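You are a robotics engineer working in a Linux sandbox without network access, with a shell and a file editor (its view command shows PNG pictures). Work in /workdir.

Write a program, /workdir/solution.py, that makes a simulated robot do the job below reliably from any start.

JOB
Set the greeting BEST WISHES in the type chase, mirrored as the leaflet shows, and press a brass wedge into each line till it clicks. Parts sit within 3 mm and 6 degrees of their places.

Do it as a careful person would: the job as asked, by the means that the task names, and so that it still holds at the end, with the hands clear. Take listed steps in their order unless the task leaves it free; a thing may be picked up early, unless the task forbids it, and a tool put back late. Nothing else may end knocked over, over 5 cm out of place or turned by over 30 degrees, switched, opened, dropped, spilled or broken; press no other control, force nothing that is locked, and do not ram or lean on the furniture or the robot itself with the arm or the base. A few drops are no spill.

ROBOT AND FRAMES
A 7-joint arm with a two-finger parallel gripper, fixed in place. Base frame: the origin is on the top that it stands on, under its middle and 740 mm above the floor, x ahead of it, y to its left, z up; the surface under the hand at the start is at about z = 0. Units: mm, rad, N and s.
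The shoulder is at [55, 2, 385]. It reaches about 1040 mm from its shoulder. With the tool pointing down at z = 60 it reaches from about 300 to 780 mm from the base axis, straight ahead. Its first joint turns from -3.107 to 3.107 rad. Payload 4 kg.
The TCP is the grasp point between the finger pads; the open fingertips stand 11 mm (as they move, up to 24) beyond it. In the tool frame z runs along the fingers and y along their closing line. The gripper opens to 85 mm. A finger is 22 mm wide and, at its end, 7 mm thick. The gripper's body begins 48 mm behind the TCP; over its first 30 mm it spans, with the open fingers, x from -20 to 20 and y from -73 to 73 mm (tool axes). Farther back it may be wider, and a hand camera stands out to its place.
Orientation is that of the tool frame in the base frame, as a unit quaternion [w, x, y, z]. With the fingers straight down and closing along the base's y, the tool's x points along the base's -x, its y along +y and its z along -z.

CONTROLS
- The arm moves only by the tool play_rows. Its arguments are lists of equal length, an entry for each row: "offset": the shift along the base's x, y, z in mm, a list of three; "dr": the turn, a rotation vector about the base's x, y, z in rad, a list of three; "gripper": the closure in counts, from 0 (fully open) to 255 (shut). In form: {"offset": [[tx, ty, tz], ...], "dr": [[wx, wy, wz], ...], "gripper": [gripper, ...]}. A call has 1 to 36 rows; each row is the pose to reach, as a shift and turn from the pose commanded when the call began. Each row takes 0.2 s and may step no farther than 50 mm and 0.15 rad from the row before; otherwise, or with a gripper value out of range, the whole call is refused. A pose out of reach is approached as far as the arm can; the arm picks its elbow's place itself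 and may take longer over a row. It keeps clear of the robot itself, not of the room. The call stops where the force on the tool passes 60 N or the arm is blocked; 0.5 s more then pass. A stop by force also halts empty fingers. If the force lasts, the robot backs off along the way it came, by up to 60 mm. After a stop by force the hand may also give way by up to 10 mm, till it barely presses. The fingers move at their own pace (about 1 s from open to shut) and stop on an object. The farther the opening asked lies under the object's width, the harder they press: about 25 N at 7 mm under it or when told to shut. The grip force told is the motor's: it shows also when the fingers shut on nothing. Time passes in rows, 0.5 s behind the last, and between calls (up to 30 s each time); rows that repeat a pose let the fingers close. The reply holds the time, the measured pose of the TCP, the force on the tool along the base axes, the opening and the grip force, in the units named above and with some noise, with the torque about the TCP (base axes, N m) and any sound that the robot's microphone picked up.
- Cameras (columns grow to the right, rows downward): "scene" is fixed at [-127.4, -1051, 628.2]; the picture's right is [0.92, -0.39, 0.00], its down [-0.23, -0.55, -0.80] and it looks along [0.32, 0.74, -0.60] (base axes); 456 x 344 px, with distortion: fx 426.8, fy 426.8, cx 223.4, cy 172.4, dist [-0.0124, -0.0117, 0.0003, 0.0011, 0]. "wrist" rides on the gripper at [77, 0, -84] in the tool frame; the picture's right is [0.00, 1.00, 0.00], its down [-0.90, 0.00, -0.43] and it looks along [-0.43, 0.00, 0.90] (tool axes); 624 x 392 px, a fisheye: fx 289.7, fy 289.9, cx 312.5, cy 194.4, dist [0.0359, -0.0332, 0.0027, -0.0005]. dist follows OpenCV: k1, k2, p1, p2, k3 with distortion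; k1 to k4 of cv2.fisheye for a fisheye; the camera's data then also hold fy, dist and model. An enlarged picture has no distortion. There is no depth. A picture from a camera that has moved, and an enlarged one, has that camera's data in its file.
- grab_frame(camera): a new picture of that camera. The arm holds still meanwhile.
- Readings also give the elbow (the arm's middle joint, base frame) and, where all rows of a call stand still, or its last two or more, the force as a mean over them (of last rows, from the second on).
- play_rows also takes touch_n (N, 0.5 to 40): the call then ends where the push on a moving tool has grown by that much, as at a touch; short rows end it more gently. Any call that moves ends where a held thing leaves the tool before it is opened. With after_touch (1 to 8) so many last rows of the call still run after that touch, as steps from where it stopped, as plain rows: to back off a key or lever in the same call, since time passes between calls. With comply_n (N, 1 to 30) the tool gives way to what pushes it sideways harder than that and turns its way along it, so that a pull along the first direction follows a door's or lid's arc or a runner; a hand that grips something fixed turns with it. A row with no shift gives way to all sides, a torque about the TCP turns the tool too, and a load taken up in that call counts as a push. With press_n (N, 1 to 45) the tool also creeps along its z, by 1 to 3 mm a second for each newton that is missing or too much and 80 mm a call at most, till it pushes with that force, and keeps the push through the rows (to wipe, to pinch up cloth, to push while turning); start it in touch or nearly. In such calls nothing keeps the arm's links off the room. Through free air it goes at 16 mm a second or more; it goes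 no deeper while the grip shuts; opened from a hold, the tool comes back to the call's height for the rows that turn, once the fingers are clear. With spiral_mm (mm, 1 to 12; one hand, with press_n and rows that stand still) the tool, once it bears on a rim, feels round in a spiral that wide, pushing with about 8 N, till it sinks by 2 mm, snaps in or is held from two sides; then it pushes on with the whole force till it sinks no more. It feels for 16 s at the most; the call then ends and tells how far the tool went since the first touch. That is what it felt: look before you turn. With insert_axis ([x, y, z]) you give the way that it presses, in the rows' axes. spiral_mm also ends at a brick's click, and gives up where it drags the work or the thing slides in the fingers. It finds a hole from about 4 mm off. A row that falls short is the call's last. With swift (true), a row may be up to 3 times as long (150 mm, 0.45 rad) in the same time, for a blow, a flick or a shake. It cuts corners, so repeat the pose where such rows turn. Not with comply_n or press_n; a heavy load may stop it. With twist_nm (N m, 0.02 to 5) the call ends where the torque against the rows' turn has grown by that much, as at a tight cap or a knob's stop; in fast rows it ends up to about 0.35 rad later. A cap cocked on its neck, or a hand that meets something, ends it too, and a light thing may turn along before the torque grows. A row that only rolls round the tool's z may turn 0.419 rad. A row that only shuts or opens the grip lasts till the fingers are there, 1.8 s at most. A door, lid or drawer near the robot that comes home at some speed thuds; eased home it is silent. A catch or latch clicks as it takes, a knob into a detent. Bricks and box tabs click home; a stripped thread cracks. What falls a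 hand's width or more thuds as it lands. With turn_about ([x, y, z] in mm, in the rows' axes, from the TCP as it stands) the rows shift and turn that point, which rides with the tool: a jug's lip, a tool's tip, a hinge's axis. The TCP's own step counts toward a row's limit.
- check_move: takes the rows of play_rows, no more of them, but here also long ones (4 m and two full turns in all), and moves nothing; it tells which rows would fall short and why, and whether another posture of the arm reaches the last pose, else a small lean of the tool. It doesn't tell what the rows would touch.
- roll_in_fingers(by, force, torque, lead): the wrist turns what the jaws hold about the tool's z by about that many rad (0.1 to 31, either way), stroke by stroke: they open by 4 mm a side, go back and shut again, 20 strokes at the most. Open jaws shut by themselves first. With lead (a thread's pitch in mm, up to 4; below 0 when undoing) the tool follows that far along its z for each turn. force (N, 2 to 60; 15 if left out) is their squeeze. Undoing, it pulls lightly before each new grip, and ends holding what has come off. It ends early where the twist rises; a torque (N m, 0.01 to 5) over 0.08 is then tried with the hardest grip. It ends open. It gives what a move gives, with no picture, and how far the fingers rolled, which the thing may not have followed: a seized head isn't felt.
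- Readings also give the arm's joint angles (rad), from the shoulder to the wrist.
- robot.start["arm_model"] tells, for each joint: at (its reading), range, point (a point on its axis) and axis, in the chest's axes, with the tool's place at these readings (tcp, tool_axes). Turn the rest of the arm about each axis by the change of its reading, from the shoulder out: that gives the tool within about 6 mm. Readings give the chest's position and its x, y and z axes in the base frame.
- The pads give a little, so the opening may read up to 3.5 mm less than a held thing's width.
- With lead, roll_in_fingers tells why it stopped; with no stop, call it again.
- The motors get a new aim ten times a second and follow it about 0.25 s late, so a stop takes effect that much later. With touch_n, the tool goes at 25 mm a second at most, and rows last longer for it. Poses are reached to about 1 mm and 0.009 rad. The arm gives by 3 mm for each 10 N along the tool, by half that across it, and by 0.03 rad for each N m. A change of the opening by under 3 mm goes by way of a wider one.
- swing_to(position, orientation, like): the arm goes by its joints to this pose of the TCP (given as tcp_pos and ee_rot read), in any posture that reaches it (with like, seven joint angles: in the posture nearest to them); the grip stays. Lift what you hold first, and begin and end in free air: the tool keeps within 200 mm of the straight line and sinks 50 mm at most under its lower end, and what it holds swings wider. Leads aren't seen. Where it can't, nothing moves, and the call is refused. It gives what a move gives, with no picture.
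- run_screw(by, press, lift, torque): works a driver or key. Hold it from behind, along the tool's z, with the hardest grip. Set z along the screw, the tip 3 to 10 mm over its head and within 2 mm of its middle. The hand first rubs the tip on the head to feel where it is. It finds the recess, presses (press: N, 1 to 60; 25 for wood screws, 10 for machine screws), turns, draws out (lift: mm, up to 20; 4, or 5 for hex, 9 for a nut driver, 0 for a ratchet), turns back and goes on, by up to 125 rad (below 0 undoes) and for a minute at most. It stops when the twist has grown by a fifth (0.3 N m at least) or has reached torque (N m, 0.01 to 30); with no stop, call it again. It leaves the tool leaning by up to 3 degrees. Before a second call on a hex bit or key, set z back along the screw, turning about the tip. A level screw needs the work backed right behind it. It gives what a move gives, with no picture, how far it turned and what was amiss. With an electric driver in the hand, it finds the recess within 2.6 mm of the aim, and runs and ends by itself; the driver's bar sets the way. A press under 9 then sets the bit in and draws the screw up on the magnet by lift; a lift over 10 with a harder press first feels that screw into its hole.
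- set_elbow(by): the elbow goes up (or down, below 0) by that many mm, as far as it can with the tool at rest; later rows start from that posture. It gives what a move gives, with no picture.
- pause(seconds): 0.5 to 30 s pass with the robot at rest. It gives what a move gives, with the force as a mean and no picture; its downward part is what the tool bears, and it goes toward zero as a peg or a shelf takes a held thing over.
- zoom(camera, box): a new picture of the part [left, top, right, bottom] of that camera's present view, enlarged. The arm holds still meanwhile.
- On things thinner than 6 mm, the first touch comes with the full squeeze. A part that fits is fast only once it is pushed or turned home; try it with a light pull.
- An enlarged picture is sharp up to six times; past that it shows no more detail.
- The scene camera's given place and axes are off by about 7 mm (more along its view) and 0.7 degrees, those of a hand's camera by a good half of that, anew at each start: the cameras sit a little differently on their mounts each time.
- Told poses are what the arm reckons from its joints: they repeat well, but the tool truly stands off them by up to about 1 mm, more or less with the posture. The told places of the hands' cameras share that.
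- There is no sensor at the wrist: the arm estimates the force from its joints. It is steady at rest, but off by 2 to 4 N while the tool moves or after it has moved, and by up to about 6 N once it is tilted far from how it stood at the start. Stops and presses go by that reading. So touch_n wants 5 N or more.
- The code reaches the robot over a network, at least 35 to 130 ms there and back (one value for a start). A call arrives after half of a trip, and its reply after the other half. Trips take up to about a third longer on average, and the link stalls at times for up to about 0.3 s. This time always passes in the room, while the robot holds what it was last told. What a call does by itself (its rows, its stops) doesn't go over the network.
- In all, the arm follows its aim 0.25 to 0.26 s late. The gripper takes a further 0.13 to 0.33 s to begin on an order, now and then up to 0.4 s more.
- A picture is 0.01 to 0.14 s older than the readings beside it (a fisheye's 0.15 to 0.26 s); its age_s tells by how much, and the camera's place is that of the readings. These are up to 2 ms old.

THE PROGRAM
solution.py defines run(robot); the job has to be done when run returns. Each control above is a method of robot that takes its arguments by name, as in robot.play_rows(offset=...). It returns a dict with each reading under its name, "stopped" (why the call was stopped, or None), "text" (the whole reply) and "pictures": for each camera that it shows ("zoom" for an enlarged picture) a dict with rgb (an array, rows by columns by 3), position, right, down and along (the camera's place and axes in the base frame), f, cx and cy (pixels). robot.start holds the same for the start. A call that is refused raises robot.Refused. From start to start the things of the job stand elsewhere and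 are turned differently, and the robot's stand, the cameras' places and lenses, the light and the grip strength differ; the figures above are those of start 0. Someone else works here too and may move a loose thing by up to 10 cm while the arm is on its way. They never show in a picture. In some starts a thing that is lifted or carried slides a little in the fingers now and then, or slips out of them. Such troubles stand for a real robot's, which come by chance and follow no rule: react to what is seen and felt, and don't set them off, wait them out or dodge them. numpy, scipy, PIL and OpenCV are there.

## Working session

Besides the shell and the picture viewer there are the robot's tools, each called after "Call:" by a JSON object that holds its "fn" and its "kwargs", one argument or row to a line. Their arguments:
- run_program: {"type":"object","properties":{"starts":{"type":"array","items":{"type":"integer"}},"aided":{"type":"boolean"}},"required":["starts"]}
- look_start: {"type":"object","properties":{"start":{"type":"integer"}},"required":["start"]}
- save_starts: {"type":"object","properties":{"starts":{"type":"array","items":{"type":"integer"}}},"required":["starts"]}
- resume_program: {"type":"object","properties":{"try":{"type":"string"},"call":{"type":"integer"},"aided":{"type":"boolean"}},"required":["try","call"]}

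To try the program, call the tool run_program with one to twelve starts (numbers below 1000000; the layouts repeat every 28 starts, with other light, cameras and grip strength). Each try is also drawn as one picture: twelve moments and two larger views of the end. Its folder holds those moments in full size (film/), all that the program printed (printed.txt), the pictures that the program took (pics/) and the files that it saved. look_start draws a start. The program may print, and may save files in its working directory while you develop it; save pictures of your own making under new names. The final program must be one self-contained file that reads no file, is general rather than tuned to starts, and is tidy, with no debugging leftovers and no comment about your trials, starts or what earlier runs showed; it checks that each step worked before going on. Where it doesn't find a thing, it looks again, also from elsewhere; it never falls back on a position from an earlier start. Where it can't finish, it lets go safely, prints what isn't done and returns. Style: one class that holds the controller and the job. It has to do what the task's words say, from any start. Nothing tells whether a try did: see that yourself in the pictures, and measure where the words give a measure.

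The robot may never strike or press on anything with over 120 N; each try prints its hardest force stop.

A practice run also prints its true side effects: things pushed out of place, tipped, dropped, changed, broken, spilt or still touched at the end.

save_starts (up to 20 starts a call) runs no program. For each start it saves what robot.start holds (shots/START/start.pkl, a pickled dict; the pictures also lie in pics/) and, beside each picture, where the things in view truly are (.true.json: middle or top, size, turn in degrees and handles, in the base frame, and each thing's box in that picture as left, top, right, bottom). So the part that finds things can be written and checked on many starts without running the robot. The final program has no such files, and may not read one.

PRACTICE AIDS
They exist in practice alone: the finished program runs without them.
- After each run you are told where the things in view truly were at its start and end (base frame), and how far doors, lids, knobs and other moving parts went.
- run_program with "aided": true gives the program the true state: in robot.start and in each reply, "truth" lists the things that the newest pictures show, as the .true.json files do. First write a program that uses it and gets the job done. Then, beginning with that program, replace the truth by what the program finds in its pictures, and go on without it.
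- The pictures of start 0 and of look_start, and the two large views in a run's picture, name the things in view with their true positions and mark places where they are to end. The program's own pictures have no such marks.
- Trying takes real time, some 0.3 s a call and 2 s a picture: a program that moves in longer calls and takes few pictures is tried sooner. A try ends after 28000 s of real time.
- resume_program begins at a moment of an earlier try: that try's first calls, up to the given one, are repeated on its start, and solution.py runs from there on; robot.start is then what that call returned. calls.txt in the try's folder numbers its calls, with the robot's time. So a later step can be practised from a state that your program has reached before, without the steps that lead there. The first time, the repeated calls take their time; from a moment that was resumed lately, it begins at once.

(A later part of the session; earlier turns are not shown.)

View /workdir/runs/034_start207/film.png

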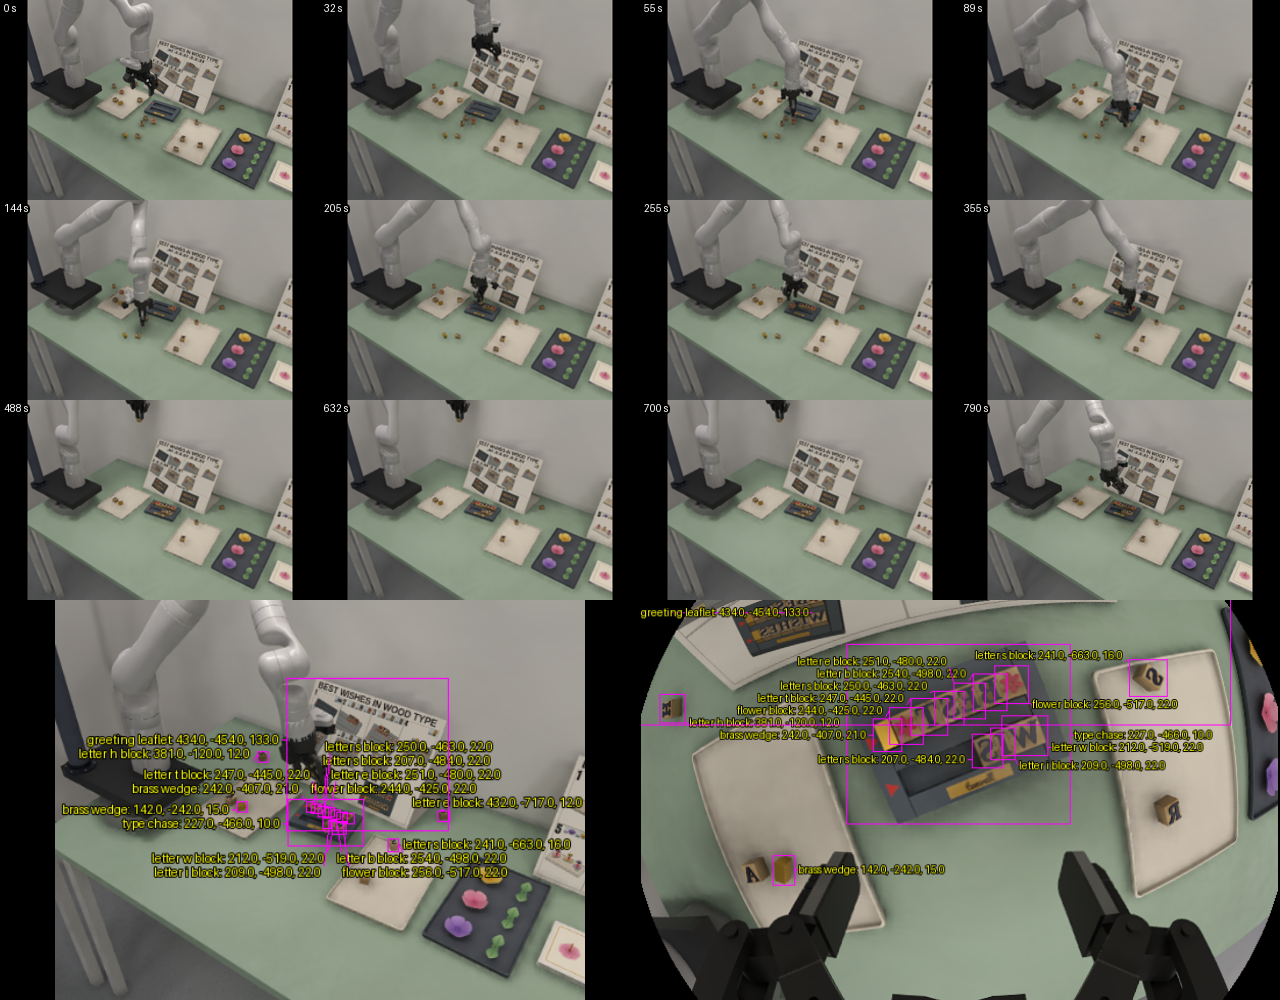

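```bash
cd /workdir && cp solution.py tmp/final_034.py && cp -r src src_034 && sed -n 520,1000p solution.py
```

```text
    def low_boxes(self, ignore=None):
        """Pose, low corner and high corner of the chase and of every part."""
        boxes = []
        if self.chase is not None:
            half = np.r_[CHASE_HALF, 0]
            boxes.append((self.chase, -half, half + CHASE_TOP * UP))
        for part in self.parts + self.set_parts():
            if part is not ignore:
                points = corners(part.kind) if part.kind else part.extent
                boxes.append((part.pose, points.min(0), points.max(0)))
        return boxes

    def gaps(self, points, radii, ignore=None):
        """For each ball the gap to the nearest thing, but for a part that is to be ignored."""
        heights = points[..., 2] - self.ground[self.cell(points)]
        gaps = np.minimum(self.room_distance(points), heights)
        inward = length(points[..., :2]) < 380
        gaps[inward] = np.minimum(gaps[inward], self.stand_distance(points[inward]))
        low = points[..., 2] - radii < 55
        if low.any():
            near, least = points[low], gaps[low]
            for pose, bottom, top in self.low_boxes(ignore):
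                if box_distance(pose[:3, 3], near.min(0), near.max(0)) < length(top - bottom) + 25:
                    least = np.minimum(least, box_distance(to_local(pose, near), bottom, top))
            gaps[low] = least
        return gaps - radii

    def clearance(self, poses, opening, ignore=None, load=None, elbows=None):
        """For each pose the least gap between the arm, with a load's corners, and other things."""
        balls = self.hand_balls(opening)
        if load is not None:
            balls = np.vstack([balls, np.c_[load, np.zeros(len(load))]])
        points = turned(poses, balls[:, :3]) + poses[:, None, :3, 3]
        elbows = self.posture(poses)[0] if elbows is None else elbows
        wrists = poses[:, :3, 3] - self.hand * poses[:, :3, 2]
        arm = wrists[:, None] + np.linspace(0, 1, 8)[:, None] * (elbows - wrists)[:, None]
        return np.minimum(self.gaps(points, balls[:, 3], ignore).min(1),
                          self.room_distance(arm).min(1) - ARM_RADIUS)

    def load(self):
        """The held part's corners in the tool frame."""
        return None if self.held is None else to_base(self.held.grip, corners(self.held.kind))

    # ---- Moving

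    def note(self, reply):
        self.reading = reply
        self.listen(reply)

    def listen(self, reply):
        """A wedge clicks or snaps as it takes. A pop means that one of them has come loose."""
        heard = str(reply.get("heard"))
        if self.chase is None or not any(sound in heard for sound in ("click", "snap", "pop")):
            return
        tool = to_local(self.chase, self.tool()[:3, 3])[:2]
        wedges = sorted((slot for slot in self.slots if slot.kind == "wedge"),
                        key=lambda slot: length(tool - (slot.x, slot.y)))
        if "click" in heard or "snap" in heard:
            wedges[0].clicked = length(tool - (wedges[0].x, wedges[0].y)) < 20
        if "pop" in heard:
            for slot in wedges:
                slot.doubted, slot.clicked = slot.doubted or slot.clicked, False

    def play(self, poses, touch=None):
        """Goes through the poses row by row. Tells whether nothing stopped the arm on the way."""
        origin = self.tool()
        poses = [pose for start, goal in zip([origin, *poses], poses)
                 for pose in self.straight(goal, 48, start)]
        options = {"touch_n": touch} if touch else {}
        while poses:
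            rows = np.array([difference(pose, origin) for pose in poses[:36]])
            rows = rows[np.maximum.accumulate(length(rows[:, 3:])) < 2.6]
            self.note(self.robot.play_rows(offset=rows[:, :3].tolist(), dr=rows[:, 3:].tolist(),
                                           gripper=[self.grip] * len(rows), **options))
            if self.reading["stopped"] or "out of reach" in self.reading["text"]:
                return False
            origin, poses = poses[len(rows) - 1], poses[len(rows):]
        return True

    def straight(self, goal, step, start=None):
        """Poses on the straight way to the goal, from the tool unless another start is given."""
        start = self.tool() if start is None else start
        way = difference(goal, start)
        count = int(max(length(way[:3]) / step, length(way[3:]) / 0.145)) + 1
        return [moved(start, *np.split(way * (row + 1) / count, 2)) for row in range(count)]

    def glide(self, goal, step=25.0, touch=None, rest=0):
        return self.play(self.straight(goal, step) + [goal] * rest, touch)

    def settle(self, goal, within=0.35):
        """Takes out what is left of the way to a goal that has nearly been reached."""
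        for _ in range(3):
            error = difference(goal, self.tool())
            if length(error[:3]) < within and length(error[3:]) < within / 35:
                break
            self.play([goal])

    def set_opening(self, opening):
        counts = int(np.clip(round(3 * (FULL_OPENING - opening)), 0, 255))
        if counts != self.grip:
            self.grip = counts
            self.play([self.tool()])

    def routes(self, start, goal):
        """Lists of tool states from the start to the goal, the shortest first."""
        bearings = heading(np.array([start[:3], goal[:3]]) - self.shoulder)
        twist = self.reading["joint angles"][6]
        turn = wrap(goal[3] - start[3])
        detours = grid((340, 430, 540), (0, 0.5, 1), (0, 0.5, 1), (0, 1))
        found = []
        for winding in (turn, turn - np.copysign(2 * np.pi, turn)):
            end = np.r_[goal[:3], start[3] + winding, goal[4:]]
            overwound = abs(twist + winding - wrap(bearings[1] - bearings[0])) > 3.3
            for height in (CARRY_HEIGHT, 140, 220, 340):
                first, last = start.copy(), end.copy()
                first[2], last[2] = max(start[2], height), max(end[2], height)
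                stops = [[]]
                for radius, share, part, tilt in detours:
                    stop = first + part * (last - first)
                    bearing = bearings[0] + share * wrap(bearings[1] - bearings[0])
                    stop[:2] = (self.shoulder + radius * level(bearing))[:2]
                    stop[4] *= tilt
                    stops.append([stop])
                for stop in stops:
                    states = np.array([start, first, *stop, last, end])
                    legs = np.diff(states, axis=0)
                    rows = np.maximum(length(legs[:, :3]) / 45, length(legs[:, 3:]) / 0.14).sum()
                    found.append((rows + 2 * len(stop) + 60 * overwound, states))
        return [states for _, states in sorted(found, key=lambda entry: entry[0])]

    def plan(self, goal):
        """Poses, one a row, of a clear way to the goal that the joints can follow."""
        start, load, opening = self.tool(), self.load(), self.opening()
        ends = self.clearance(np.array([start, goal]), opening, load=load)
        margin = min(4.0, ends.min() - 1)
        step, tried = (45.0 if load is None else 32.0), 0
        for states in self.routes(tool_state(start), tool_state(goal)):
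            rows = []
            for begin, end in zip(states, states[1:]):
                size = max(length((end - begin)[:3]) / step, length((end - begin)[3:]) / 0.14)
                if size > 0.02:
                    rows += list(np.linspace(begin, end, int(size) + 2)[1:]) + [end]
            poses = tool_poses(rows + [states[-1]])
            if np.isinf(self.posture(poses[2:], np.inf)[1]).any():
                continue
            between = tool_poses((np.array([states[0]] + rows) + (rows + [states[-1]])) / 2)
            if self.clearance(np.vstack([poses, between]), opening, load=load).min() < margin:
                continue
            elbows = self.follow(poses)
            if elbows is not None:
                if self.clearance(poses, opening, None, load, elbows).min() >= margin:
                    return poses
            tried += 1
            if tried > 25:
                break
        return None

    def raise_elbow(self):
        """The elbow drifts sideways as the tool turns; this brings it back up."""
        drift = self.posture(self.tool()[None])[0][0] - self.reading["elbow"]
        if length(drift) > 110 and drift[2] > 8:
            self.note(self.robot.set_elbow(by=300))

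    def swing(self, way):
        """Takes the arm through these postures by its joints."""
        for joints in way:
            pose = self.forward(joints)[0]
            x, y, z, w = Rotation.from_matrix(pose[:3, :3]).as_quat().tolist()
            with contextlib.suppress(self.robot.Refused):
                self.note(self.robot.swing_to(position=pose[:3, 3].tolist(),
                                              orientation=[w, x, y, z], like=joints.tolist()))

    def unwind(self):
        """Takes the arm up, and then by its joints to a plain posture over the open table."""
        opening, load = self.opening(), self.load()
        bearing = heading(to_base(self.leaflet, (0, -330, 0)) - self.shoulder)
        for height in (200, 300, 400):
            inward = unit((self.shoulder - self.tool()[:3, 3]) * (1, 1, 0))
            inward *= 0.5 * (length(self.tool()[:2, 3] - self.shoulder[:2]) - 450)
            rise = max(0, height - self.tool()[2, 3]) * UP
            least = min(10.0, self.clearance(self.tool()[None], opening, load=load)[0] - 1)
            for shift in (inward, 0):
                way = self.straight(moved(self.tool(), rise + shift), 30)
                if self.clearance(np.array(way), opening, load=load).min() > least:
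                    self.play(way)
                    break
            start = np.array(self.reading["joint angles"])
            for turn, lean, fold in grid((0, -0.5, 0.5, -1, 1), (0.3, -0.1), (1.6, 2.0)):
                end = np.array([bearing + turn, lean, 0, fold, 0, np.pi - lean - fold, 0])
                way = np.linspace(start, end, 3 * int(abs(end - start).max() / 0.25) + 4)
                poses, elbows, _ = map(np.array, zip(*map(self.forward, way)))
                if self.clearance(poses, opening, None, load, elbows).min() > 35:
                    return self.swing(way[3::3])

    def travel(self, *goals):
        """Goes to the first of the goals to which there is a clear way, and tells which it was."""
        self.raise_elbow()
        turn, bend = self.reading["joint angles"][4:6]
        flipped = abs(turn) > np.pi / 2 and bend < 0
        far = any(length(difference(goal, self.tool())[:3]) > 100 for goal in goals)
        for unwind in (flipped and far, bool(goals)):
            if unwind:
                self.unwind()
                self.check_hold()
            for index, goal in enumerate(goals):
                poses = self.plan(goal)
                if poses is not None:
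                    arrived = self.play(poses)
                    self.check_hold()
                    if not arrived:
                        raise RuntimeError("the arm stopped on its way")
                    return index
        raise RuntimeError("there is no clear way")

    # ---- Pictures

    @staticmethod
    def camera_frame(picture):
        axes = np.array([picture["right"], picture["down"], picture["along"]]).T
        return frame(picture["position"], Rotation.from_matrix(axes).as_rotvec())

    def view_of(self, picture):
        """The picture as logarithmic tones, with its camera and the state of the hand."""
        rgb = cv2.GaussianBlur(picture["rgb"].astype(np.float32), (0, 0), 0.7)
        told = self.camera_frame(picture)
        return Record(tones=np.log(rgb + 4) - self.balance, told=told, f=picture["f"],
                      centre=np.array([picture["cx"], picture["cy"]]), shape=rgb.shape[:2],
                      tool=told @ np.linalg.inv(self.mount), opening=self.opening())

    def zoom(self, point, radius):
        """An enlarged picture from the hand's camera of a ball around the point."""
        ray = to_local(self.tool() @ self.mount, point)
        off_axis = self.lens["f"] * np.arctan2(length(ray[:2]), ray[2]) * unit(ray[:2])
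        size = np.array(self.lens["rgb"].shape[1::-1])
        pixel = np.clip(off_axis + (self.lens["cx"], self.lens["cy"]), 20, size - 20)
        half = self.lens["f"] * np.arctan(radius / length(ray))
        box = np.clip([pixel - half, pixel + half], 0, size).round().astype(int)
        reply = self.robot.zoom(camera="wrist", box=box.ravel().tolist())
        self.listen(reply)
        return self.view_of(reply["pictures"]["zoom"])

    def eye(self, view, error=None):
        error = self.mount_error if error is None else error
        return view.told @ frame(error[:3], error[3:])

    def project(self, view, points, error=None):
        local = to_local(self.eye(view, error), points)
        return view.centre + view.f * local[..., :2] / np.maximum(local[..., 2:], 1)

    def on_plane(self, view, pixels, height):
        """Where the rays through the pixels meet a level plane."""
        eye, slopes = self.eye(view), (np.asarray(pixels) - view.centre) / view.f
        rays = slopes @ eye[:3, :2].T + eye[:3, 2]
        return eye[:3, 3] + rays * (height - eye[2, 3]) / np.minimum(rays[..., 2:], -0.05)

    def scale(self, view, point=None):
        """Pixels to a mm at this point, or at the parts in the middle of the picture."""
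        if point is None:
            point = self.on_plane(view, np.array(view.shape[::-1]) / 2, BODY)
        return view.f / max(to_local(self.eye(view), point)[2], 20)

    def offside(self, view, point, other):
        """How far apart two points seem to be, across the line of sight."""
        return length(np.cross(other - point, unit(point - self.eye(view)[:3, 3])))

    def cover(self, view, points):
        """The mask of the convex body that the points span."""
        points = np.asarray(points)[to_local(self.eye(view), points)[:, 2] > 5]
        if not len(points):
            return np.zeros(view.shape, bool)
        return hull_mask(view.shape, self.project(view, points))

    def hidden(self, view, solids=()):
        """The mask of the picture's border, the hand, the leaflet, the stand and other solids."""
        balls = self.hand_balls(view.opening)
        around = unit(grid(*[(-1, 0, 1)] * 3))
        skins = to_base(view.tool, balls[:, None, :3] + (balls[:, 3, None, None] + 1.5) * around)
        count = (len(balls) - len(HAND_BALLS)) // 2
        bodies = [skins[2 * count:2 * count + 3]]
        for finger in (skins[:count], skins[count:2 * count]):
            bodies += [finger[:-3], finger[balls[:count, 2] < fingertip(view.opening) - 30]]
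        bodies += [grid(*np.linspace(low, high, 5).T) for low, high in STAND[1:]]
        sheet = grid(np.linspace(-1, 1, 7) * (SHEET[0] / 2 + 4), np.linspace(-4, SHEET[1] + 4, 7))
        bodies.append(np.vstack([self.on_sheet(sheet), self.on_sheet(sheet) * (1, 1, 0)]))
        mask = np.ones(view.shape, bool)
        mask[2:-2, 2:-2] = False
        for body in bodies + list(solids):
            mask |= self.cover(view, np.reshape(body, (-1, 3)))
        return mask

    def solids(self, view):
        """The corners of each set part and of the held one."""
        solids = [to_base(part.pose, 1.06 * corners(part.kind)) for part in self.set_parts()]
        return solids + ([to_base(view.tool, self.load())] if self.held else [])

    def on_sheet(self, places, leaflet=None):
        """Points of the leaflet's sheet, given along and up from the middle of its foot edge."""
        leaflet = self.leaflet if leaflet is None else leaflet
        return to_base(leaflet @ frame(turn=(np.pi / 2 - LEAN, 0, 0)), np.insert(places, 2, 0, -1))

    def set_balance(self, view):
        """Takes the colour cast out of the pictures; the table is their greenest large area."""
        tones = view.tones[::4, ::4].reshape(-1, 3)
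        green = tones @ GREEN
        table = np.median((tones - tones[:, 2:])[green > np.percentile(green, 75)], axis=0)
        cast = (table - TABLE_TONES).astype(np.float32)
        self.balance += cast
        view.tones -= cast

    def tint_glare(self, view):
        """Brass that mirrors the lamp looks white; such islands get the colour of brass back."""
        light, scale, hidden = view.tones[..., :2].min(2), self.scale(view), self.hidden(view)
        window = np.ones((2 * int(13 * scale) + 1,) * 2, np.uint8)
        bright = (cv2.morphologyEx(light, cv2.MORPH_TOPHAT, window) > 0.22) & (light > np.log(200))
        bright = grow(grow(bright, -3.5 * scale), 3.5 * scale)
        count, labels = cv2.connectedComponents(bright.view(np.uint8))
        for patch in (labels == label for label in range(1, count)):
            ring = grow(patch, 3 * scale) & ~grow(patch, 1.5 * scale)
            darker = light[ring] < np.median(light[patch]) - 0.15
            apart = darker | (view.tones[ring] @ WARM > 0.28)
            wooden = np.median((view.tones[patch] + self.balance) @ RED) > 0.06
            if apart.sum() > 0.9 * len(apart) and not hidden[ring].any() and not wooden:
                view.tones[patch, 2] = light[patch] - 0.8

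    def bare_table(self, tones):
        """Where the tones are the table's green; what is nearly white has no colour to go by."""
        white = tones[..., 0] + self.balance[0] > np.log(245)
        return (tones @ GREEN > 0.11) & (tones @ RED < -0.08) & ~white

    @staticmethod
    def materials(tones):
        """How much the tones look like wood or brass, like brass alone, and like ink."""
        red, green = tones[..., 0] - tones[..., 2], tones[..., 1] - tones[..., 2]
        body = np.minimum(ramp(red, 0.2, 0.36), ramp(green, 0.08, 0.26))
        return body, body * ramp(green, 0.52, 0.68), ramp(green, 0.18, 0.0)

    # ---- Fitting outlines

    def marks(self, view, pose, edges, reach, hidden):
        """Looks for the picture's edge across each edge of the model, up to the reach away."""
        pixels = self.project(view, to_base(pose, edges[:, :3]))
        along = unit(self.project(view, to_base(pose, edges[:, :3] + edges[:, 3:6])) - pixels)
        inward = along[:, ::-1] * (1, -1)
        scale = self.scale(view, pose[:3, 3])
        span = max(2.4, reach * scale)
        step = max(0.6, span / 20)
        offsets = step * np.arange(-int(span / step) - 3, int(span / step) + 4)
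        lines = pixels[:, None] + inward[:, None] * offsets[:, None]
        profiles = sum(sample(view.tones, lines + along[:, None] * side) for side in (-1.2, 0, 1.2))
        rises, offsets = (profiles[:, 4:] - profiles[:, :-4]) / 3, offsets[2:-2]
        strength = np.where(edges[:, 6:].any(1)[:, None], (rises * edges[:, None, 6:]).sum(2),
                            length(rises) / 1.7)
        before, here, after = strength[:, :-2], strength[:, 1:-1], strength[:, 2:]
        peaks = here * (here >= np.maximum(before, after)) * (1 - 0.5 * (offsets[1:-1] / span) ** 2)
        best = np.arange(len(edges)), peaks.argmax(1)
        bend = np.minimum(before[best] - 2 * here[best] + after[best], -1e-6)
        shift = offsets[1:-1][best[1]] + step * (before[best] - after[best]) / (2 * bend)
        found = peaks[best] > 0.04
        places = pixels + inward * (shift * found)[:, None]
        seen = sample(hidden.view(np.uint8), places) == 0
        keep = found & seen
        return Record(points=edges[keep, :3], pixels=places[keep], normals=inward[keep] / scale,
                      count=max(seen.sum(), 0.3 * len(edges)), noise=max(0.15, 0.5 / scale))

    def misses(self, view, pose, marks, error=None):
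        """How many mm the model's edges lie off the marks."""
        pixels = self.project(view, to_base(pose, marks.points), error)
        return ((pixels - marks.pixels) * marks.normals).sum(1)

    def align(self, view, pose, model, doubt, reaches, hidden, axes):
        """Fits the model's edges to the picture. Gives the pose and the share of edges met."""
        change, now = np.zeros(6), pose
        for reach in reaches:
            edges = model(to_local(now, self.eye(view)[:3, 3]))
            marks = self.marks(view, now, edges, reach, hidden)
            change = solve(lambda x: self.misses(view, changed(pose, x, axes), marks), change,
                           np.array(doubt, float), max(marks.noise, reach / 5))
            now = changed(pose, change, axes)
        misses = self.misses(view, now, marks) / (2.5 * marks.noise)
        return now, (1 / (1 + misses ** 2)).sum() / marks.count

    # ---- The leaflet

    def spot_leaflet(self, view, yaws, distances):
        """The likeness and the pose of the best match among sheets at these yaws and distances."""
        pattern = np.ones(SHEET[::-1], np.float32)
        for left, bottom, right, top in GREY_PICTURES:
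            pattern[bottom:top, left + SHEET[0] // 2:right + SHEET[0] // 2] = 0.55
        for picture in DARK_PICTURES:
            cv2.fillConvexPoly(pattern, np.array(picture) + (SHEET[0] // 2, 0), 0.2)
        pattern = cv2.resize(pattern, (42, 30), interpolation=cv2.INTER_AREA)
        light = cv2.GaussianBlur(np.exp(view.tones[..., 2]), (0, 0), view.f / 380)
        along, backdrop = np.arange(-1000, 1001, 10.0), float(light.mean())
        places = np.stack(np.meshgrid(along, (np.arange(30) + 0.5) * SHEET[1] / 30), -1)
        best = (-1.0, None)
        for yaw, distance in grid(yaws, distances):
            pose = frame(turn=yaw * UP) @ frame((0, distance, 0))
            if to_local(pose, view.told[:3, 3]) @ (0, -np.cos(LEAN), np.sin(LEAN)) < 100:
                continue
            pixels = self.project(view, self.on_sheet(places, pose)).astype(np.float32)
            strip = cv2.remap(light, pixels, None, cv2.INTER_LINEAR, borderValue=backdrop)
            match = cv2.matchTemplate(strip, pattern, cv2.TM_CCOEFF_NORMED)[0]
            if match.max() > best[0]:
                best = (match.max(), pose @ frame((along[match.argmax()] + 205, 0, 0)))
        return best

    def fit_leaflet(self, view):
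        """Measures the leaflet in a picture from the hand, so that the hand may go nearer to it."""
        yaw = heading(self.leaflet[:3, 0]) + np.radians(np.arange(-6, 6.1, 1.5))
        distance = self.leaflet[:3, 1] @ self.leaflet[:3, 3] + np.arange(-90, 91, 6)
        likeness, rough = self.spot_leaflet(view, yaw, distance)
        if likeness < 0.55:
            return
        lean = frame(turn=(np.pi / 2 - LEAN, 0, 0))
        edges = np.vstack([loop(rectangle(SHEET[0] / 2, SHEET[1] / 2, SHEET[1] / 2), 0, ANY, 8)]
                          + [loop(picture, 0, DARK, 8) for picture in DARK_PICTURES])
        pose, share = self.align(view, rough @ lean, lambda _: edges,
                                 (10, 10, 0.01, 1e-4, 1e-4, 0.03), (12, 7, 4),
                                 np.zeros(view.shape, bool), rough)
        if share > 0.35:
            self.leaflet, self.leaflet_margin = pose @ np.linalg.inv(lean), 6.0

    # ---- The chase

    @staticmethod
    def chase_edges(eye):
        """The outline with the shadow at its foot, the upper edges, the plate and the arrows."""
        body = rectangle(CHASE_HALF[0], CHASE_TOP / 2, CHASE_TOP / 2)
        outline, inner = prism_edges(body, CHASE_HALF[1], eye, SLATE, 3)
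        outline[outline[:, 2] < CHASE_TOP - 0.5, 6:] += 0.3 * np.array(DARK)
        edges = [outline, inner[inner[:, 2] > CHASE_TOP - 0.5], loop(PLATE, CHASE_TOP, WARM, 2)]
        edges += [loop(np.add(ARROW, (0, y)), CHASE_TOP, RED, 2) for y, _ in LINES]
        return np.vstack(edges)

    def spot_chase(self, view):
        """The pose of what looks most like the chase, to a few mm."""
        cell, half = 3.0, 38
        steps = cell * np.arange(-130, 131)
        origin = self.on_plane(view, np.array(view.shape[::-1]) / 2, CHASE_TOP)
        points = origin + np.stack([*np.meshgrid(steps, steps), np.zeros((len(steps),) * 2)], -1)
        pixels = self.project(view, points)
        slate = 2 * ramp(sample(view.tones, pixels) @ SLATE, -0.06, 0.06) - 1
        slate = (slate * (sample(self.hidden(view).view(np.uint8), pixels) == 0)).astype(np.float32)
        pattern = np.zeros((2 * half + 1,) * 2, np.float32)
        shapes = [(rectangle(*np.add(CHASE_HALF, 12)), -1), (rectangle(*CHASE_HALF), 1),
                  (PLATE, -4)] + [(rectangle(LINE_END, LINE_HALF, y), 0.1) for y, _ in LINES]
        for polygon, weight in shapes:
            fill(pattern, [np.round(np.array(polygon) / cell + half)], weight)
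        best = (-1.0, None)
        for degrees in range(0, 360, 3):
            turn = cv2.getRotationMatrix2D((half, half), -degrees, 1)
            template = cv2.warpAffine(pattern, turn, pattern.shape)
            match = cv2.matchTemplate(slate, template, cv2.TM_CCORR) / abs(pattern).sum()
            row, column = np.unravel_index(match.argmax(), match.shape)
            if match.max() > best[0]:
                place = points[row + half, column + half] * (1, 1, 0)
                best = (match.max(), frame(place, np.radians(degrees) * UP))
        return best[1]

    def fit_chase(self, view, guess, reaches, loose=1.0):
        far = reaches[0]
        doubt = (far, far, 0.7 * loose, 0.001 * loose, 0.001 * loose, far / 100)
        hidden = grow(self.hidden(view, self.solids(view)), 3)
        return self.align(view, guess, self.chase_edges, doubt, reaches, hidden, guess)

    def see_chase(self, view, least=0.6):
        """Measures the chase, even if it has been moved. Tells whether the picture shows it."""
        fits = [self.fit_chase(view, upright(self.chase), (3, 1.5, 0.8))]
        if fits[0][1] < 0.9:
            fits += [self.fit_chase(view, guess, (7, 4, 2, 1, 0.8))
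                     for guess in (upright(self.chase), self.spot_chase(view))]
        pose, share = max(fits, key=lambda fit: fit[1])
        seen = share >= least and length((pose - self.chase)[:3, 3]) < 160
        if seen:
            self.chase = pose
        return seen

    def calibrate(self, views):
        """Finds how the camera sits on the hand from several views of the chase, if they agree."""
        poses = [self.fit_chase(view, self.spot_chase(view), (8, 4, 2, 1), 8)[0] for view in views]
        rough, change = upright(poses[-1]), np.r_[self.mount_error, np.zeros(6)]
```

```bash
cd /workdir && sed -n 1000,1500p solution.py
```

```text
        rough, change = upright(poses[-1]), np.r_[self.mount_error, np.zeros(6)]
        doubt = np.array([5, 5, 5, 0.01, 0.01, 0.01, 10, 10, 0.3, 0.001, 0.001, 0.05])
        marks = [self.marks(view, pose, self.chase_edges(to_local(pose, view.told[:3, 3])), 1.0,
                            grow(self.hidden(view), 3)) for view, pose in zip(views, poses)]

        def misses(x):
            pose = changed(rough, x[6:], rough)
            return [self.misses(view, pose, mark, x[:6]) for view, mark in zip(views, marks)]

        for noise in (5, 2, 0.7, 0.25):
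            change = solve(lambda x: np.concatenate(misses(x)), change, doubt, noise)
        shares = [(abs(miss) < 0.9).sum() / mark.count for miss, mark in zip(misses(change), marks)]
        if min(shares) > 0.6:
            self.mount_error, self.chase = change[:6], changed(rough, change[6:], rough)
        return min(shares) > 0.6

    # ---- The table

    def chart(self, view):
        """Notes where the picture shows the bare table; wide patches of other colour are trays."""
        pixels = self.project(view, self.cells).reshape(MAP_SHAPE + (2,))
        seen = sample(self.hidden(view).view(np.uint8), pixels) == 0
        bare = self.bare_table(sample(cv2.blur(view.tones, (3, 3)), pixels))
        self.plain[seen] = np.where(bare, 1, -1)[seen]
        self.survey_map()

    def survey_map(self):
        self.raised = grow(grow(self.plain <= 0, -6), 6)
        inner = grow(self.raised, -5) & (self.plain < 0)
        foreign = abs(to_local(self.leaflet, self.cells)[:, 0]).reshape(MAP_SHAPE) > TRAY_RANGE
        self.ground = np.select([inner & foreign, inner, grow(self.raised, 1)],
                                [CLUTTER, TRAY_FLOOR, TRAY_RIM])

    def bare_chase(self, view):
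        """The mask of the chase, but for wood or brass that does not belong to it."""
        body = grid(*[(-half - 2, half + 2) for half in CHASE_HALF], (0, CHASE_TOP))
        mask = self.cover(view, to_base(self.chase, body)) & (view.tones @ WARM < 0.2)
        for sign in [PLATE] + [np.add(ARROW, (0, y)) for y, _ in LINES]:
            points = to_base(self.chase, np.insert(sign, 2, CHASE_TOP, 1))
            mask |= grow(self.cover(view, points), 1 + self.scale(view))
        return mask

    def spots(self, view, hidden):
        """Places where something as wide as a part stands out from its surroundings."""
        scale = self.scale(view)
        levels = np.clip(45 * view.tones, 0, 255).astype(np.uint8)
        odd = view.tones - cv2.medianBlur(levels, 2 * int(32 * scale) + 1) / 45
        odd = (length(3 * odd - 2.4 * odd.mean(2, keepdims=True)) > 0.27) & ~self.bare_chase(view)
        odd = grow(grow(odd & ~hidden, 1.5 * scale), -1.5 * scale)
        depths, places = cv2.distanceTransform(odd.view(np.uint8), cv2.DIST_L2, 5), []
        while depths.max() > 5.5 * scale:
            pixel = cv2.minMaxLoc(depths)[3]
            places.append(self.on_plane(view, pixel, 0.7 * BODY))
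            cv2.circle(depths, pixel, int(20 * scale), 0, -1)
        foreign = grow(self.ground == CLUTTER, 4)
        return [place for place in places if not foreign[self.cell(place)]]

    def floors(self, point):
        """The heights at which a part may rest here."""
        x, y, _ = to_local(self.chase, point)
        if abs(x) < CHASE_HALF[0] and abs(y) < CHASE_HALF[1]:
            return CHASE_FLOOR, CHASE_TOP, CHASE_FLOOR + BODY + RELIEF
        return (TRAY_FLOOR if self.raised[self.cell(point)] else 0.0,)

    def gap_below(self, part):
        """How far the part would float over the table, the chase or the type, or sink into it."""
        box = corners(part.kind)
        points = to_base(part.pose, grid(*np.linspace(box.min(0), box.max(0), 5).T))
        x, y, _ = to_local(self.chase, points).T
        over_chase = (abs(x) < CHASE_HALF[0] - 1) & (abs(y) < CHASE_HALF[1] - 1)
        floor = np.where(over_chase, CHASE_TOP, TRAY_FLOOR / 2)
        for slot in sorted(self.slots, key=lambda slot: slot.seat is not None):
            beyond = np.maximum(abs(x - slot.x) - WIDTHS[slot.kind] / 2,
                                abs(y - slot.y) - LINE_HALF)
            if slot.seat is None:
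                floor[beyond < 2] = CHASE_FLOOR
            else:
                floor[beyond < -2] = CHASE_FLOOR + BODY + 1
        return (points[:, 2] - floor).min()

    # ---- The parts

    def make_stencils(self):
        """Every face at every turn, a mm to the cell: 1 for ink and -1 for wood."""
        stencils = []
        for kind, rings in self.polygons.items():
            face = np.zeros((164, 164), np.float32)
            top = np.array(rectangle(WIDTHS[kind] / 2, DEPTH / 2))
            for shape, weight in (([top], -1), (rings, 1)):
                fill(face, [np.round(4 * ring + 81.5) for ring in shape], weight)
            for degrees in range(0, 360, 6):
                turn = cv2.getRotationMatrix2D((81.5, 81.5), -degrees, 1)
                stencils.append(cv2.resize(cv2.warpAffine(face, turn, face.shape), (41, 41),
                                           interpolation=cv2.INTER_AREA).ravel())
        return np.array(stencils)

    def part_edges(self, kind, eye, where="loose"):
        """The edges that the eye sees of a loose or a held part, or of a set part's top."""
        if where == "set":
            edges = [loop(rectangle(WIDTHS[kind] / 2, DEPTH / 2), BODY, WARM, 1.2)]
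            edges[0][abs(edges[0][:, 4]) > 0.5, 6:] = ANY
        else:
            inset = SHADED_RIM if where == "held" else 0.0
            body = [(x - np.copysign(inset, x), np.clip(z, inset, BODY - inset))
                    for x, z in section(kind)]
            edges = list(prism_edges(body, DEPTH / 2 - inset, eye, WARM, 1.2))
        if kind != "wedge" and unit(eye - BODY * UP)[2] > 0.3:
            relief = self.reliefs[kind].copy()
            facing = (np.cross(relief[:, 3:6], UP) * (eye - relief[:, :3])).sum(1) > 0
            relief[facing, 2] = BODY
            edges.append(relief)
        return np.vstack(edges)

    def agreement(self, view, part, hidden, where="loose"):
        """How well the colours inside a part's outline agree with its wood, brass and ink."""
        points = corners(part.kind, relief=False)
        if where == "set":
            points = points[points[:, 2] == BODY]
        pixels = self.project(view, to_base(part.pose, points))
        scale = self.scale(view, middle(part))
        low = np.maximum(pixels.min(0) - 3 * scale, 0).astype(int)
        high = np.maximum(pixels.max(0) + 3 * scale, 0).astype(int)
        window = np.s_[low[1]:high[1], low[0]:high[0]]
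        if not hidden[window].size:
            return 0.0
        body, brass, ink = self.materials(view.tones[window])
        solid, raised = hull_mask(body.shape, pixels - low), np.zeros(body.shape, np.uint8)
        for height in np.linspace(BODY, BODY + RELIEF, 2 + int(2 * scale)):
            rings = [self.project(view, to_base(part.pose, np.insert(ring, 2, height, 1))) - low
                     for ring in self.polygons.get(part.kind, ())]
            fill(raised, rings)
        raised = raised.astype(bool)
        if to_local(part.pose, self.eye(view)[:3, 3])[2] < BODY:
            raised &= ~solid
        plain = (body + brass) / 2 if part.kind == "wedge" else body - brass / 4
        agree = np.where(raised, ink, plain)
        heights = to_base(part.pose, points)[:, 2]
        top = hull_mask(body.shape, pixels[heights > heights.max() - 8] - low)
        weights = np.where(top | raised, 1, 0.4 * solid)
        seen = weights * ~hidden[window]
        return float((agree * seen).sum() / max(seen.sum(), 0.7 * weights.sum(), 1))

    def fit_part(self, view, guess, doubt, reaches, hidden, axes=None, where="loose"):
        """The part as fitted to the picture from a guess, with a score from 0 to 1."""
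        axes = moved(np.eye(4) if axes is None else axes, 0)
        axes[:3, 3] = middle(guess)
        pose, share = self.align(view, guess.pose,
                                 lambda eye: self.part_edges(guess.kind, eye, where),
                                 doubt, reaches, hidden, axes)
        part = Record(kind=guess.kind, pose=pose)
        part.share, part.agree = share, self.agreement(view, part, hidden, where)
        part.score = float(np.sqrt(share) * part.agree)
        if where == "loose":
            unsupported = abs(pose[2, :3]).max() < 0.98 and len(self.floors(middle(part))) == 1
            part.score -= 0.04 * max(0.0, abs(self.gap_below(part)) - 2.5) + 0.1 * unsupported
        return part

    def face_guesses(self, view, blob, floor):
        """Standing blocks whose faces best match some place in the blob."""
        height = floor + BODY + RELIEF / 2
        spread = self.on_plane(view, np.argwhere(blob)[::5, ::-1], height)
        axes = [np.arange(low - 20, high + 21) for low, high in zip(spread.min(0), spread.max(0))]
        points = np.stack(np.broadcast_arrays(*np.meshgrid(axes[0], axes[1]), height), -1)
        pixels = self.project(view, points)
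        body, _, ink = self.materials(view.tones)
        inside = sample(hull_mask(blob.shape, np.argwhere(blob)[:, ::-1]).view(np.uint8), pixels)
        blur = max(0.3, 0.35 * self.scale(view, spread[0]))
        dark = sample(cv2.GaussianBlur(view.tones @ np.float32(INK), (0, 0), blur), pixels)
        dark = np.clip(4 * (dark - cv2.GaussianBlur(dark, (0, 0), 3)), -1, 1)
        inked = sample(cv2.GaussianBlur(ink - body, (0, 0), blur), pixels)
        face = (inked + dark) / 2 * grow(inside, 3)
        places = np.argwhere(grow(inside, -2)[20:-20, 20:-20])
        if not len(places):
            return []
        windows = np.lib.stride_tricks.sliding_window_view(face, (41, 41))[tuple(places.T)]
        gains = windows.reshape(len(places), -1) @ self.stencils.T
        gains -= 0.25 * abs(self.stencils).sum(1)
        gains = gains.reshape(len(places), len(self.polygons), -1)
        guesses = []
        for index in np.argsort(-gains.max((0, 2)))[:3]:
            place, turn = np.unravel_index(gains[:, index].argmax(), gains[:, index].shape)
            foot = np.r_[points[tuple(places[place] + 20)][:2], floor]
            kind = list(self.polygons)[index]
            guesses += [Record(kind=kind, pose=frame(foot, (np.radians(6 * turn) + flip) * UP))
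                        for flip in ((0, np.pi) if kind in ("S", "H") else (0,))]
        return guesses

    def shape_guesses(self, view, blob, floor, kinds, sides):
        """Parts of these kinds, resting on these sides, whose outline is most like the blob's."""
        eye, height = self.eye(view)[:3, 3], floor + BODY / 2
        hull = cv2.convexHull(np.argwhere(blob)[:, ::-1].astype(np.int32))[:, 0]
        outline = self.on_plane(view, hull, height)
        directions = level(np.linspace(0, 2 * np.pi, 24, endpoint=False))
        support = (outline @ directions.T).max(0)
        centre = 2 * support @ directions / len(directions) + floor * UP
        turns = np.array([frame(turn=yaw * UP) for yaw in np.radians(np.arange(0, 360, 5))])
        guesses = []
        for kind, side in itertools.product(kinds, sides):
            rest = resting(kind, frame(turn=side), np.zeros(3))
            points = turned(turns, to_base(rest, corners(kind, False))) + centre
            shadow = eye + (points - eye) * (height - eye[2]) / (points[..., 2:] - eye[2])
            gaps = support - (shadow @ directions.T).max(1)
            shifts = 2 * gaps @ directions / len(directions)
            errors = np.sqrt(((gaps - shifts @ directions.T) ** 2).mean(1))
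            least = (errors <= np.roll(errors, 1)) & (errors < np.roll(errors, -1))
            for index in np.flatnonzero(least):
                pose = moved(turns[index] @ rest, centre + shifts[index])
                guesses.append((errors[index], Record(kind=kind, pose=pose)))
        guesses.sort(key=lambda entry: entry[0])
        return [guess for error, guess in guesses[:4 * len(sides) * len(kinds)] if error < 2.5]

    def identify(self, view, blob, hidden):
        """The part that best explains the blob or a piece of it, if any does."""
        centre = self.on_plane(view, np.argwhere(blob).mean(0)[::-1], BODY * 0.7)
        floors = self.floors(centre)
        for slot in self.open_slots():
            seat = to_base(self.chase, (slot.x, slot.y, CHASE_FLOOR + BODY))
            if slot.seat is None and self.offside(view, centre, seat) < 8:
                part = self.see_seat(view, slot)
                if part.seated and part.score > SURE:
                    return part
        known = [part for part in self.parts
                 if part.kind and self.offside(view, middle(part), centre) < 15]
        guesses = list(known)
        for floor in floors:
            guesses += self.face_guesses(view, blob, floor)
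            guesses += self.shape_guesses(view, blob, floor, ["wedge"], SIDES[:1])[:2]
        fits = [self.fit_part(view, guess, RESTING, (2.5, 1.3, 0.8), hidden) for guess in guesses]
        expected = [fit for fit in fits[:len(known)] if fit.pose[2, 2] < 0.9]
        for sides, doubt in ((SIDES[1:], RESTING), (np.vstack([SIDES, LEANS]), LEANING)):
            if self.dropped and max([fit.score for fit in fits], default=0) < SURE + 0.04:
                guesses = sorted(fits, key=lambda fit: -fit.score)[:2]
                for floor in floors:
                    guesses += self.shape_guesses(view, blob, floor, sorted(self.dropped), sides)
                fits += [self.fit_part(view, guess, doubt, (4, 2.5, 1.3, 0.8), hidden)
                         for guess in guesses]
        fits = [fit for fit in fits if fit.score > LIKELY - 0.1]
        if not fits:
            return None
        best = max(fits, key=lambda fit: fit.score + 0.08 * any(fit is other for other in expected)
                   - 0.5 * self.share_around(view, fit, blob, hidden))
        if len(floors) == 1:
            best = self.onto_floor(view, best, hidden)
        return best if best.score > LIKELY else None

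    def share_around(self, view, part, mask, hidden, foot=False):
        """How much of a narrow band around the part, or around its foot, the mask fills."""
        points = to_base(part.pose, corners(part.kind))
        cover, scale = self.cover(view, points), self.scale(view, middle(part))
        if foot:
            points[:, 2] = points[:, 2].min()
        band = grow(self.cover(view, points), 4 * scale) & ~grow(cover, 1.5 * scale) & ~hidden
        return (band & mask).sum() / max(band.sum(), 1)

    def onto_floor(self, view, part, hidden):
        """The part fitted anew on the table if that shows beside its foot, else in a tray."""
        table = self.bare_table(view.tones)
        on_table = self.share_around(view, part, table, hidden, foot=True) > 0.15
        rise = (0 if on_table else TRAY_FLOOR) - to_base(part.pose, corners(part.kind))[:, 2].min()
        if not 0.3 < abs(rise) < 6:
            return part
        ray = self.eye(view)[:3, 3] - middle(part)
        guess = Record(kind=part.kind, pose=moved(part.pose, ray * rise / ray[2]))
        return self.fit_part(view, guess, RESTING, (1.3, 0.8), hidden)

    def observe(self, view):
        """Brings the list of loose parts up to date with what the picture shows of them."""
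        self.tint_glare(view)
        hidden, scale = self.hidden(view, self.solids(view)), self.scale(view)
        warm = (view.tones @ WARM > 0.28) & ~hidden & ~self.bare_chase(view)
        warm = grow(grow(grow(warm, 2.8 * scale), -4.8 * scale), 2 * scale)
        near_hidden, unseen, found = grow(hidden, 2), self.hidden(view), []
        for _ in range(40):
            count, labels, stats, _ = cv2.connectedComponentsWithStats(warm.view(np.uint8))
            if count < 2 or stats[1:, cv2.CC_STAT_AREA].max() < 110 * scale ** 2:
                break
            blob = labels == 1 + stats[1:, cv2.CC_STAT_AREA].argmax()
            spread = self.on_plane(view, np.argwhere(blob)[:, ::-1], BODY / 2)
            small = np.ptp(spread, axis=0).max() < 130
            part = self.identify(view, blob, hidden) if small else None
            if part:
                cover = self.cover(view, to_base(part.pose, corners(part.kind)))
                if (cover & unseen).sum() < 0.12 * cover.sum() and (cover & blob).any():
                    found.append(part)
                    warm = grow(grow(warm & ~grow(cover, scale), -2.5 * scale), 2.5 * scale)
                    continue
            if small and not (blob & near_hidden).any():
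                found.append(obstacle(*cv2.minAreaRect(spread[:, :2].astype(np.float32))))
            warm &= ~blob
        self.merge(view, found, hidden)

    def merge(self, view, found, hidden):
        """Known parts give way to those found, and go if the picture shows that they are gone."""
        kept = []
        for part in self.parts:
            points = to_base(part.pose, corners(part.kind) if part.kind else part.extent)
            same = [new for new in found if self.offside(view, middle(new), middle(part)) < 12]
            if same and part.kind and not same[0].kind and self.agreement(view, part, hidden) > 0.6:
                found = [new for new in found if new is not same[0]]
                kept.append(part)
            elif not same:
                covered = sample(hidden.view(np.uint8), self.project(view, points)).mean()
                if covered > 0.25 or part.kind and self.agreement(view, part, hidden) > 0.4:
                    kept.append(part)
        self.parts = kept + found

    def see_hold(self):
        """Measures how the part sits in the fingers. Tells whether the picture shows it."""
        guess = Record(kind=self.held.kind, pose=self.tool() @ self.held.grip)
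        view = self.zoom(middle(guess), 30)
        clear, best = np.zeros(view.shape, bool), None
        shifts = grid((0, -5, 5, -10, 10), (0,), (0, 5, 10, -5),
                      (0,), (0, -0.3, 0.3, -0.6, 0.6), (0,))
        for shift in sorted(shifts, key=lambda x: length(x * (1, 0, 1, 0, 15, 0))):
            guess.pose = view.tool @ changed(self.held.grip, shift, frame(18 * UP))
            fit = self.fit_part(view, guess, (3, 0.7, 3, 0.004, 0.12, 0.004), (4, 2, 1, 0.5), clear,
                                view.tool, "held")
            if best is None or fit.share > best.share:
                best = fit
            if best.share > 0.68:
                break
        if best.share > 0.55:
            self.held.grip = np.linalg.inv(view.tool) @ best.pose
        return best.share > 0.55

    def see_seat(self, view, slot):
        """The part of a slot as the picture shows it, fitted from where it should sit."""
        seat = self.seat_for(slot)
        hidden, part = self.hidden(view), Record(score=-1.0)
        for shift in (0, -1.8, 1.8):
            if part.score < SURE:
                guess = Record(kind=slot.kind, pose=self.chase @ moved(seat, (shift, 0, 0)))
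                fit = self.fit_part(view, guess, (2, 0.5, 0.5, 0.01, 0.01, 0.02), (2.5, 1.2, 0.6),
                                    hidden, self.chase, "set")
                part = max(part, fit, key=lambda fit: fit.score)
        error = difference(np.linalg.inv(self.chase) @ part.pose, seat)
        leeway = 4.0 if slot.clicked or slot.doubted else 2.8
        part.seated = (part.score > SEATED and abs(error[0]) < leeway
                       and length(error[3:]) < 0.025 * leeway)
        part.seat = moved(seat, (error[0] * (slot.kind != "wedge"), 0, 0))
        return part

    # ---- Looking around

    def look(self, target, distance, radius, yaw=None):
        """Takes the camera to a steep and free view of the target, and gives the picture."""
        states = grid((0,), (0,), (0,), np.radians(np.arange(0, 360, 15)),
                      np.radians((-20, -10, 0, 12, 25, 40, 55)), (0,))
        poses = tool_poses(states)
        rays = poses[:, :3, :3] @ SIGHT
        poses[:, :3, 3] = target - distance * rays - poses[:, :3, :3] @ self.mount[:3, 3]
        sight = target - rays[:, None] * np.linspace(30, distance, 16)[:, None]
        blocked = np.minimum(self.leaflet_distance(sight), self.stand_distance(sight)) < 15
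        wish, weight = (tool_state(self.tool())[3], 0.3) if yaw is None else (yaw, 3.0)
        costs = (self.posture(poses)[1] + 8 * (1 + rays[:, 2]) + 8 * blocked.mean(1)
                 + weight * abs(wrap(states[:, 3] - wish)))
        costs[self.clearance(poses, FULL_OPENING, load=self.load()) < 15] = np.inf
        order = [index for index in np.argsort(costs)[:12] if np.isfinite(costs[index])]
        self.travel(*poses[order])
        if not self.held:
            self.set_opening(FULL_OPENING)
        return self.zoom(target, radius)

    def scan(self, target, distance=430, radius=240, yaw=None):
        """Looks at a stretch of the table, and enlarges what is new there or gone from it."""
        view, measured = self.look(target, distance, radius, yaw), self.chase
        if self.see_chase(view) and abs(self.chase - measured)[:2, 3].max() < 5:
            self.chase = measured
        self.chart(view)
        hidden = self.hidden(view, self.solids(view))
        spots = self.spots(view, hidden)
        known = [middle(part) for part in self.parts if part.kind and part.score > SURE]
        places = [spot for spot in spots if not any(length(spot - place) < 14 for place in known)]
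        places += [place for place in map(middle, self.parts)
                   if not sample(hidden.view(np.uint8), self.project(view, [place]))[0]
                   and not any(length(spot - place) < 14 for spot in spots)]
        while places:
            toward = np.mean([way for way in places - places[0] if length(way) < 80], axis=0)
            centre = places[0] + unit(toward) * min(length(toward), 38)
            self.observe(self.zoom(centre, 72))
            places = [place for place in places if length(place - centre) > 45]

    def any_yaw(self):
        return self.random.uniform(-np.pi, np.pi)

    def table_spots(self, along=(-310, 30, 370), out=(-40, -370)):
        """Places that are spread over the table before the leaflet, in a winding order."""
        places = [(x, y, 0) for row, y in enumerate(out) for x in along[::1 - 2 * (row % 2)]]
        return to_base(self.leaflet, places)

    def find_leaflet(self):
        """The leaflet, seen by the fixed camera, marks the workplace and the wall behind it."""
        start = self.tool()
        self.glide(moved(start, max(0, 390 - start[2, 3]) * UP), step=40)
        view = self.view_of(self.robot.grab_frame(camera="scene")["pictures"]["scene"])
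        likeness, pose = self.spot_leaflet(view, np.radians(np.arange(0, 360, 3)),
                                           np.arange(200, 900, 12))
        if likeness < 0.55:
            turn = -0.5 * np.sign(self.reading["joint angles"][0]) * UP
            self.glide(frame(self.shoulder, turn) @ frame(-self.shoulder) @ self.tool(), step=40)
            raise RuntimeError("the leaflet is not in view")
        self.leaflet = pose

    def measure_chase(self):
        """Finds the chase before the leaflet, and measures it and the camera from four sides."""
        spread = 8 + 25 * min(self.setbacks, 8)
        spot = to_base(self.leaflet, (30, -240, 0)) + self.random.normal(0, spread, 3) * (1, 1, 0)
        view = self.look(spot, 430, 260)
        self.set_balance(view)
        centre = to_base(self.spot_chase(view), CHASE_TOP * UP)
        bearing = heading(centre - self.shoulder)
        turns = np.array([-1.9, -0.6, 0.6, 1.9]) * np.copysign(1, -self.reading["joint angles"][6])
        if not self.calibrate([self.look(centre, distance, 125, bearing + turn)
                               for turn, distance in zip(turns, (210, 300, 210, 300))]):
            raise RuntimeError("the chase is not found")

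    def survey(self):
        """Measures the leaflet and lists the parts on the table."""
        for shift in (0, -90, 90):
            if self.leaflet_margin > 10:
                with contextlib.suppress(RuntimeError):
                    facing = heading(self.leaflet[:3, 1])
                    self.fit_leaflet(self.look(self.on_sheet((shift, 120)), 480, 270, facing))
        for spot in self.table_spots():
            with contextlib.suppress(RuntimeError):
                self.scan(spot)
        self.surveyed = True

    def find_chase(self):
        """Looks for the chase around its last place, from higher up."""
        for how in ((330, 200), (450, 280, self.any_yaw())):
            if self.see_chase(self.look(self.chase[:3, 3], *how)):
                return
        raise RuntimeError("the chase is not where it was")

    def search(self, kind):
        """Looks at whatever is in doubt, then over the whole table, until such a part is known."""
        self.dropped.add(kind)
        needed = [slot.kind for slot in self.slots if slot.seat is None] + ["A", "R"]
        known = [part.kind for part in self.parts]
        doubtful = [part for part in self.parts if known.count(part.kind) > needed.count(part.kind)]
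        doubtful = [middle(part) for part in sorted(doubtful, key=lambda part: part.score)
                    if length(middle(part) - self.chase[:3, 3]) < 700]
        doubtful.sort(key=lambda place: length(place - self.tool()[:3, 3]))
        looks = [(place, 230, 70, None) for place in doubtful[:6]]
        looks += [(spot, 370, 210, None)
                  for spot in self.table_spots((-410, -140, 140, 410), (-470, -220, 30))]
        looks += [(place, 230, 70, self.any_yaw()) for place in doubtful]
        for place, *how in looks:
            with contextlib.suppress(RuntimeError):
                self.scan(place + self.random.normal(0, 8, 3) * (1, 1, 0), *how)
            if any(part.kind == kind for part in self.parts):
                return
        self.setbacks += 10
        raise RuntimeError(f"no {kind} is found")

    # ---- Picking up

    def setting_holds(self, part, slot):
        """Holds that take a standing part straight to its slot, the fingers clear of the type."""
        holds = []
        if part.kind != slot.kind or part.pose[2, 2] < 0.99:
            return holds
        shift = -max(0.0, FINGER_HALF + 2.3 - WIDTHS[part.kind] / 2)
        flips = (0, np.pi) if part.kind in SYMMETRIC else (0,)
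        for flip, yaw, rise in grid(flips, (0, np.pi), (0, 2)):
            hand = tool_poses([shift, 0, GRIP_HEIGHT + rise + fingertip(DEPTH), yaw, 0, 0])[0]
            hold = Record(pose=part.pose @ frame(turn=flip * UP) @ hand @ frame(self.aim_error),
                          grip=np.linalg.inv(hand), width=DEPTH, spread=DEPTH, detour=0.0)
            hold.cost = rise / 3 + self.setting_strain(slot, hold.grip)
            holds.append(hold)
        return holds

    @staticmethod
    def landings(grip):
        """The sides on which a part that is held like this can be put down, the foot first."""
        ups = np.array([grip[:3, :3] @ frame(turn=side)[2, :3] for side in SIDES])
        tilts = np.degrees(np.arctan2(ups[:, 0], -ups[:, 2]))
        return np.flatnonzero((abs(ups[:, 1]) < 0.25) & (tilts > -47) & (tilts < 66))

    def carrying_holds(self, part, skews, rolls):
        """Holds of any tilt that serve to take a part to a better place or to stand it up.

        The hand may be askew or lean sideways; the closing fingers then turn the part square.
        """
        holds, tilts = [], np.radians(np.arange(-40, 61, 10))
        top = to_base(part.pose, corners(part.kind, relief=False))[:, 2].max()
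        for axis, sign, tilt in itertools.product((0, 1), (1, -1), tilts):
            across, width = sign * part.pose[:3, axis], (WIDTHS[part.kind], DEPTH)[axis]
            down = unit(across * across[2] - UP)
            axes = frame(middle(part))
            axes[:3, :3] = np.array([np.cross(across, down), across, down]).T
            hand = axes @ frame(turn=(0, tilt, 0))
            sides = self.landings(np.linalg.inv(hand) @ part.pose)
            if abs(across[2]) > 0.6 or not len(sides):
                continue
            detour = REGRIP_COST * (int(sides[0] > 0) + int(sides[0] > 4))
            cost = 4 + max(tilt, -2 * tilt) + 3 * abs(across[2]) + detour
            turns = [(abs(skew), abs(roll), changed(np.eye(4), (0, 0, 0, 0, 0, skew), axes)
                      @ changed(np.eye(4), (0, 0, 0, roll, 0, 0), axes))
                     for skew, roll in np.radians(grid(skews, rolls))]
```

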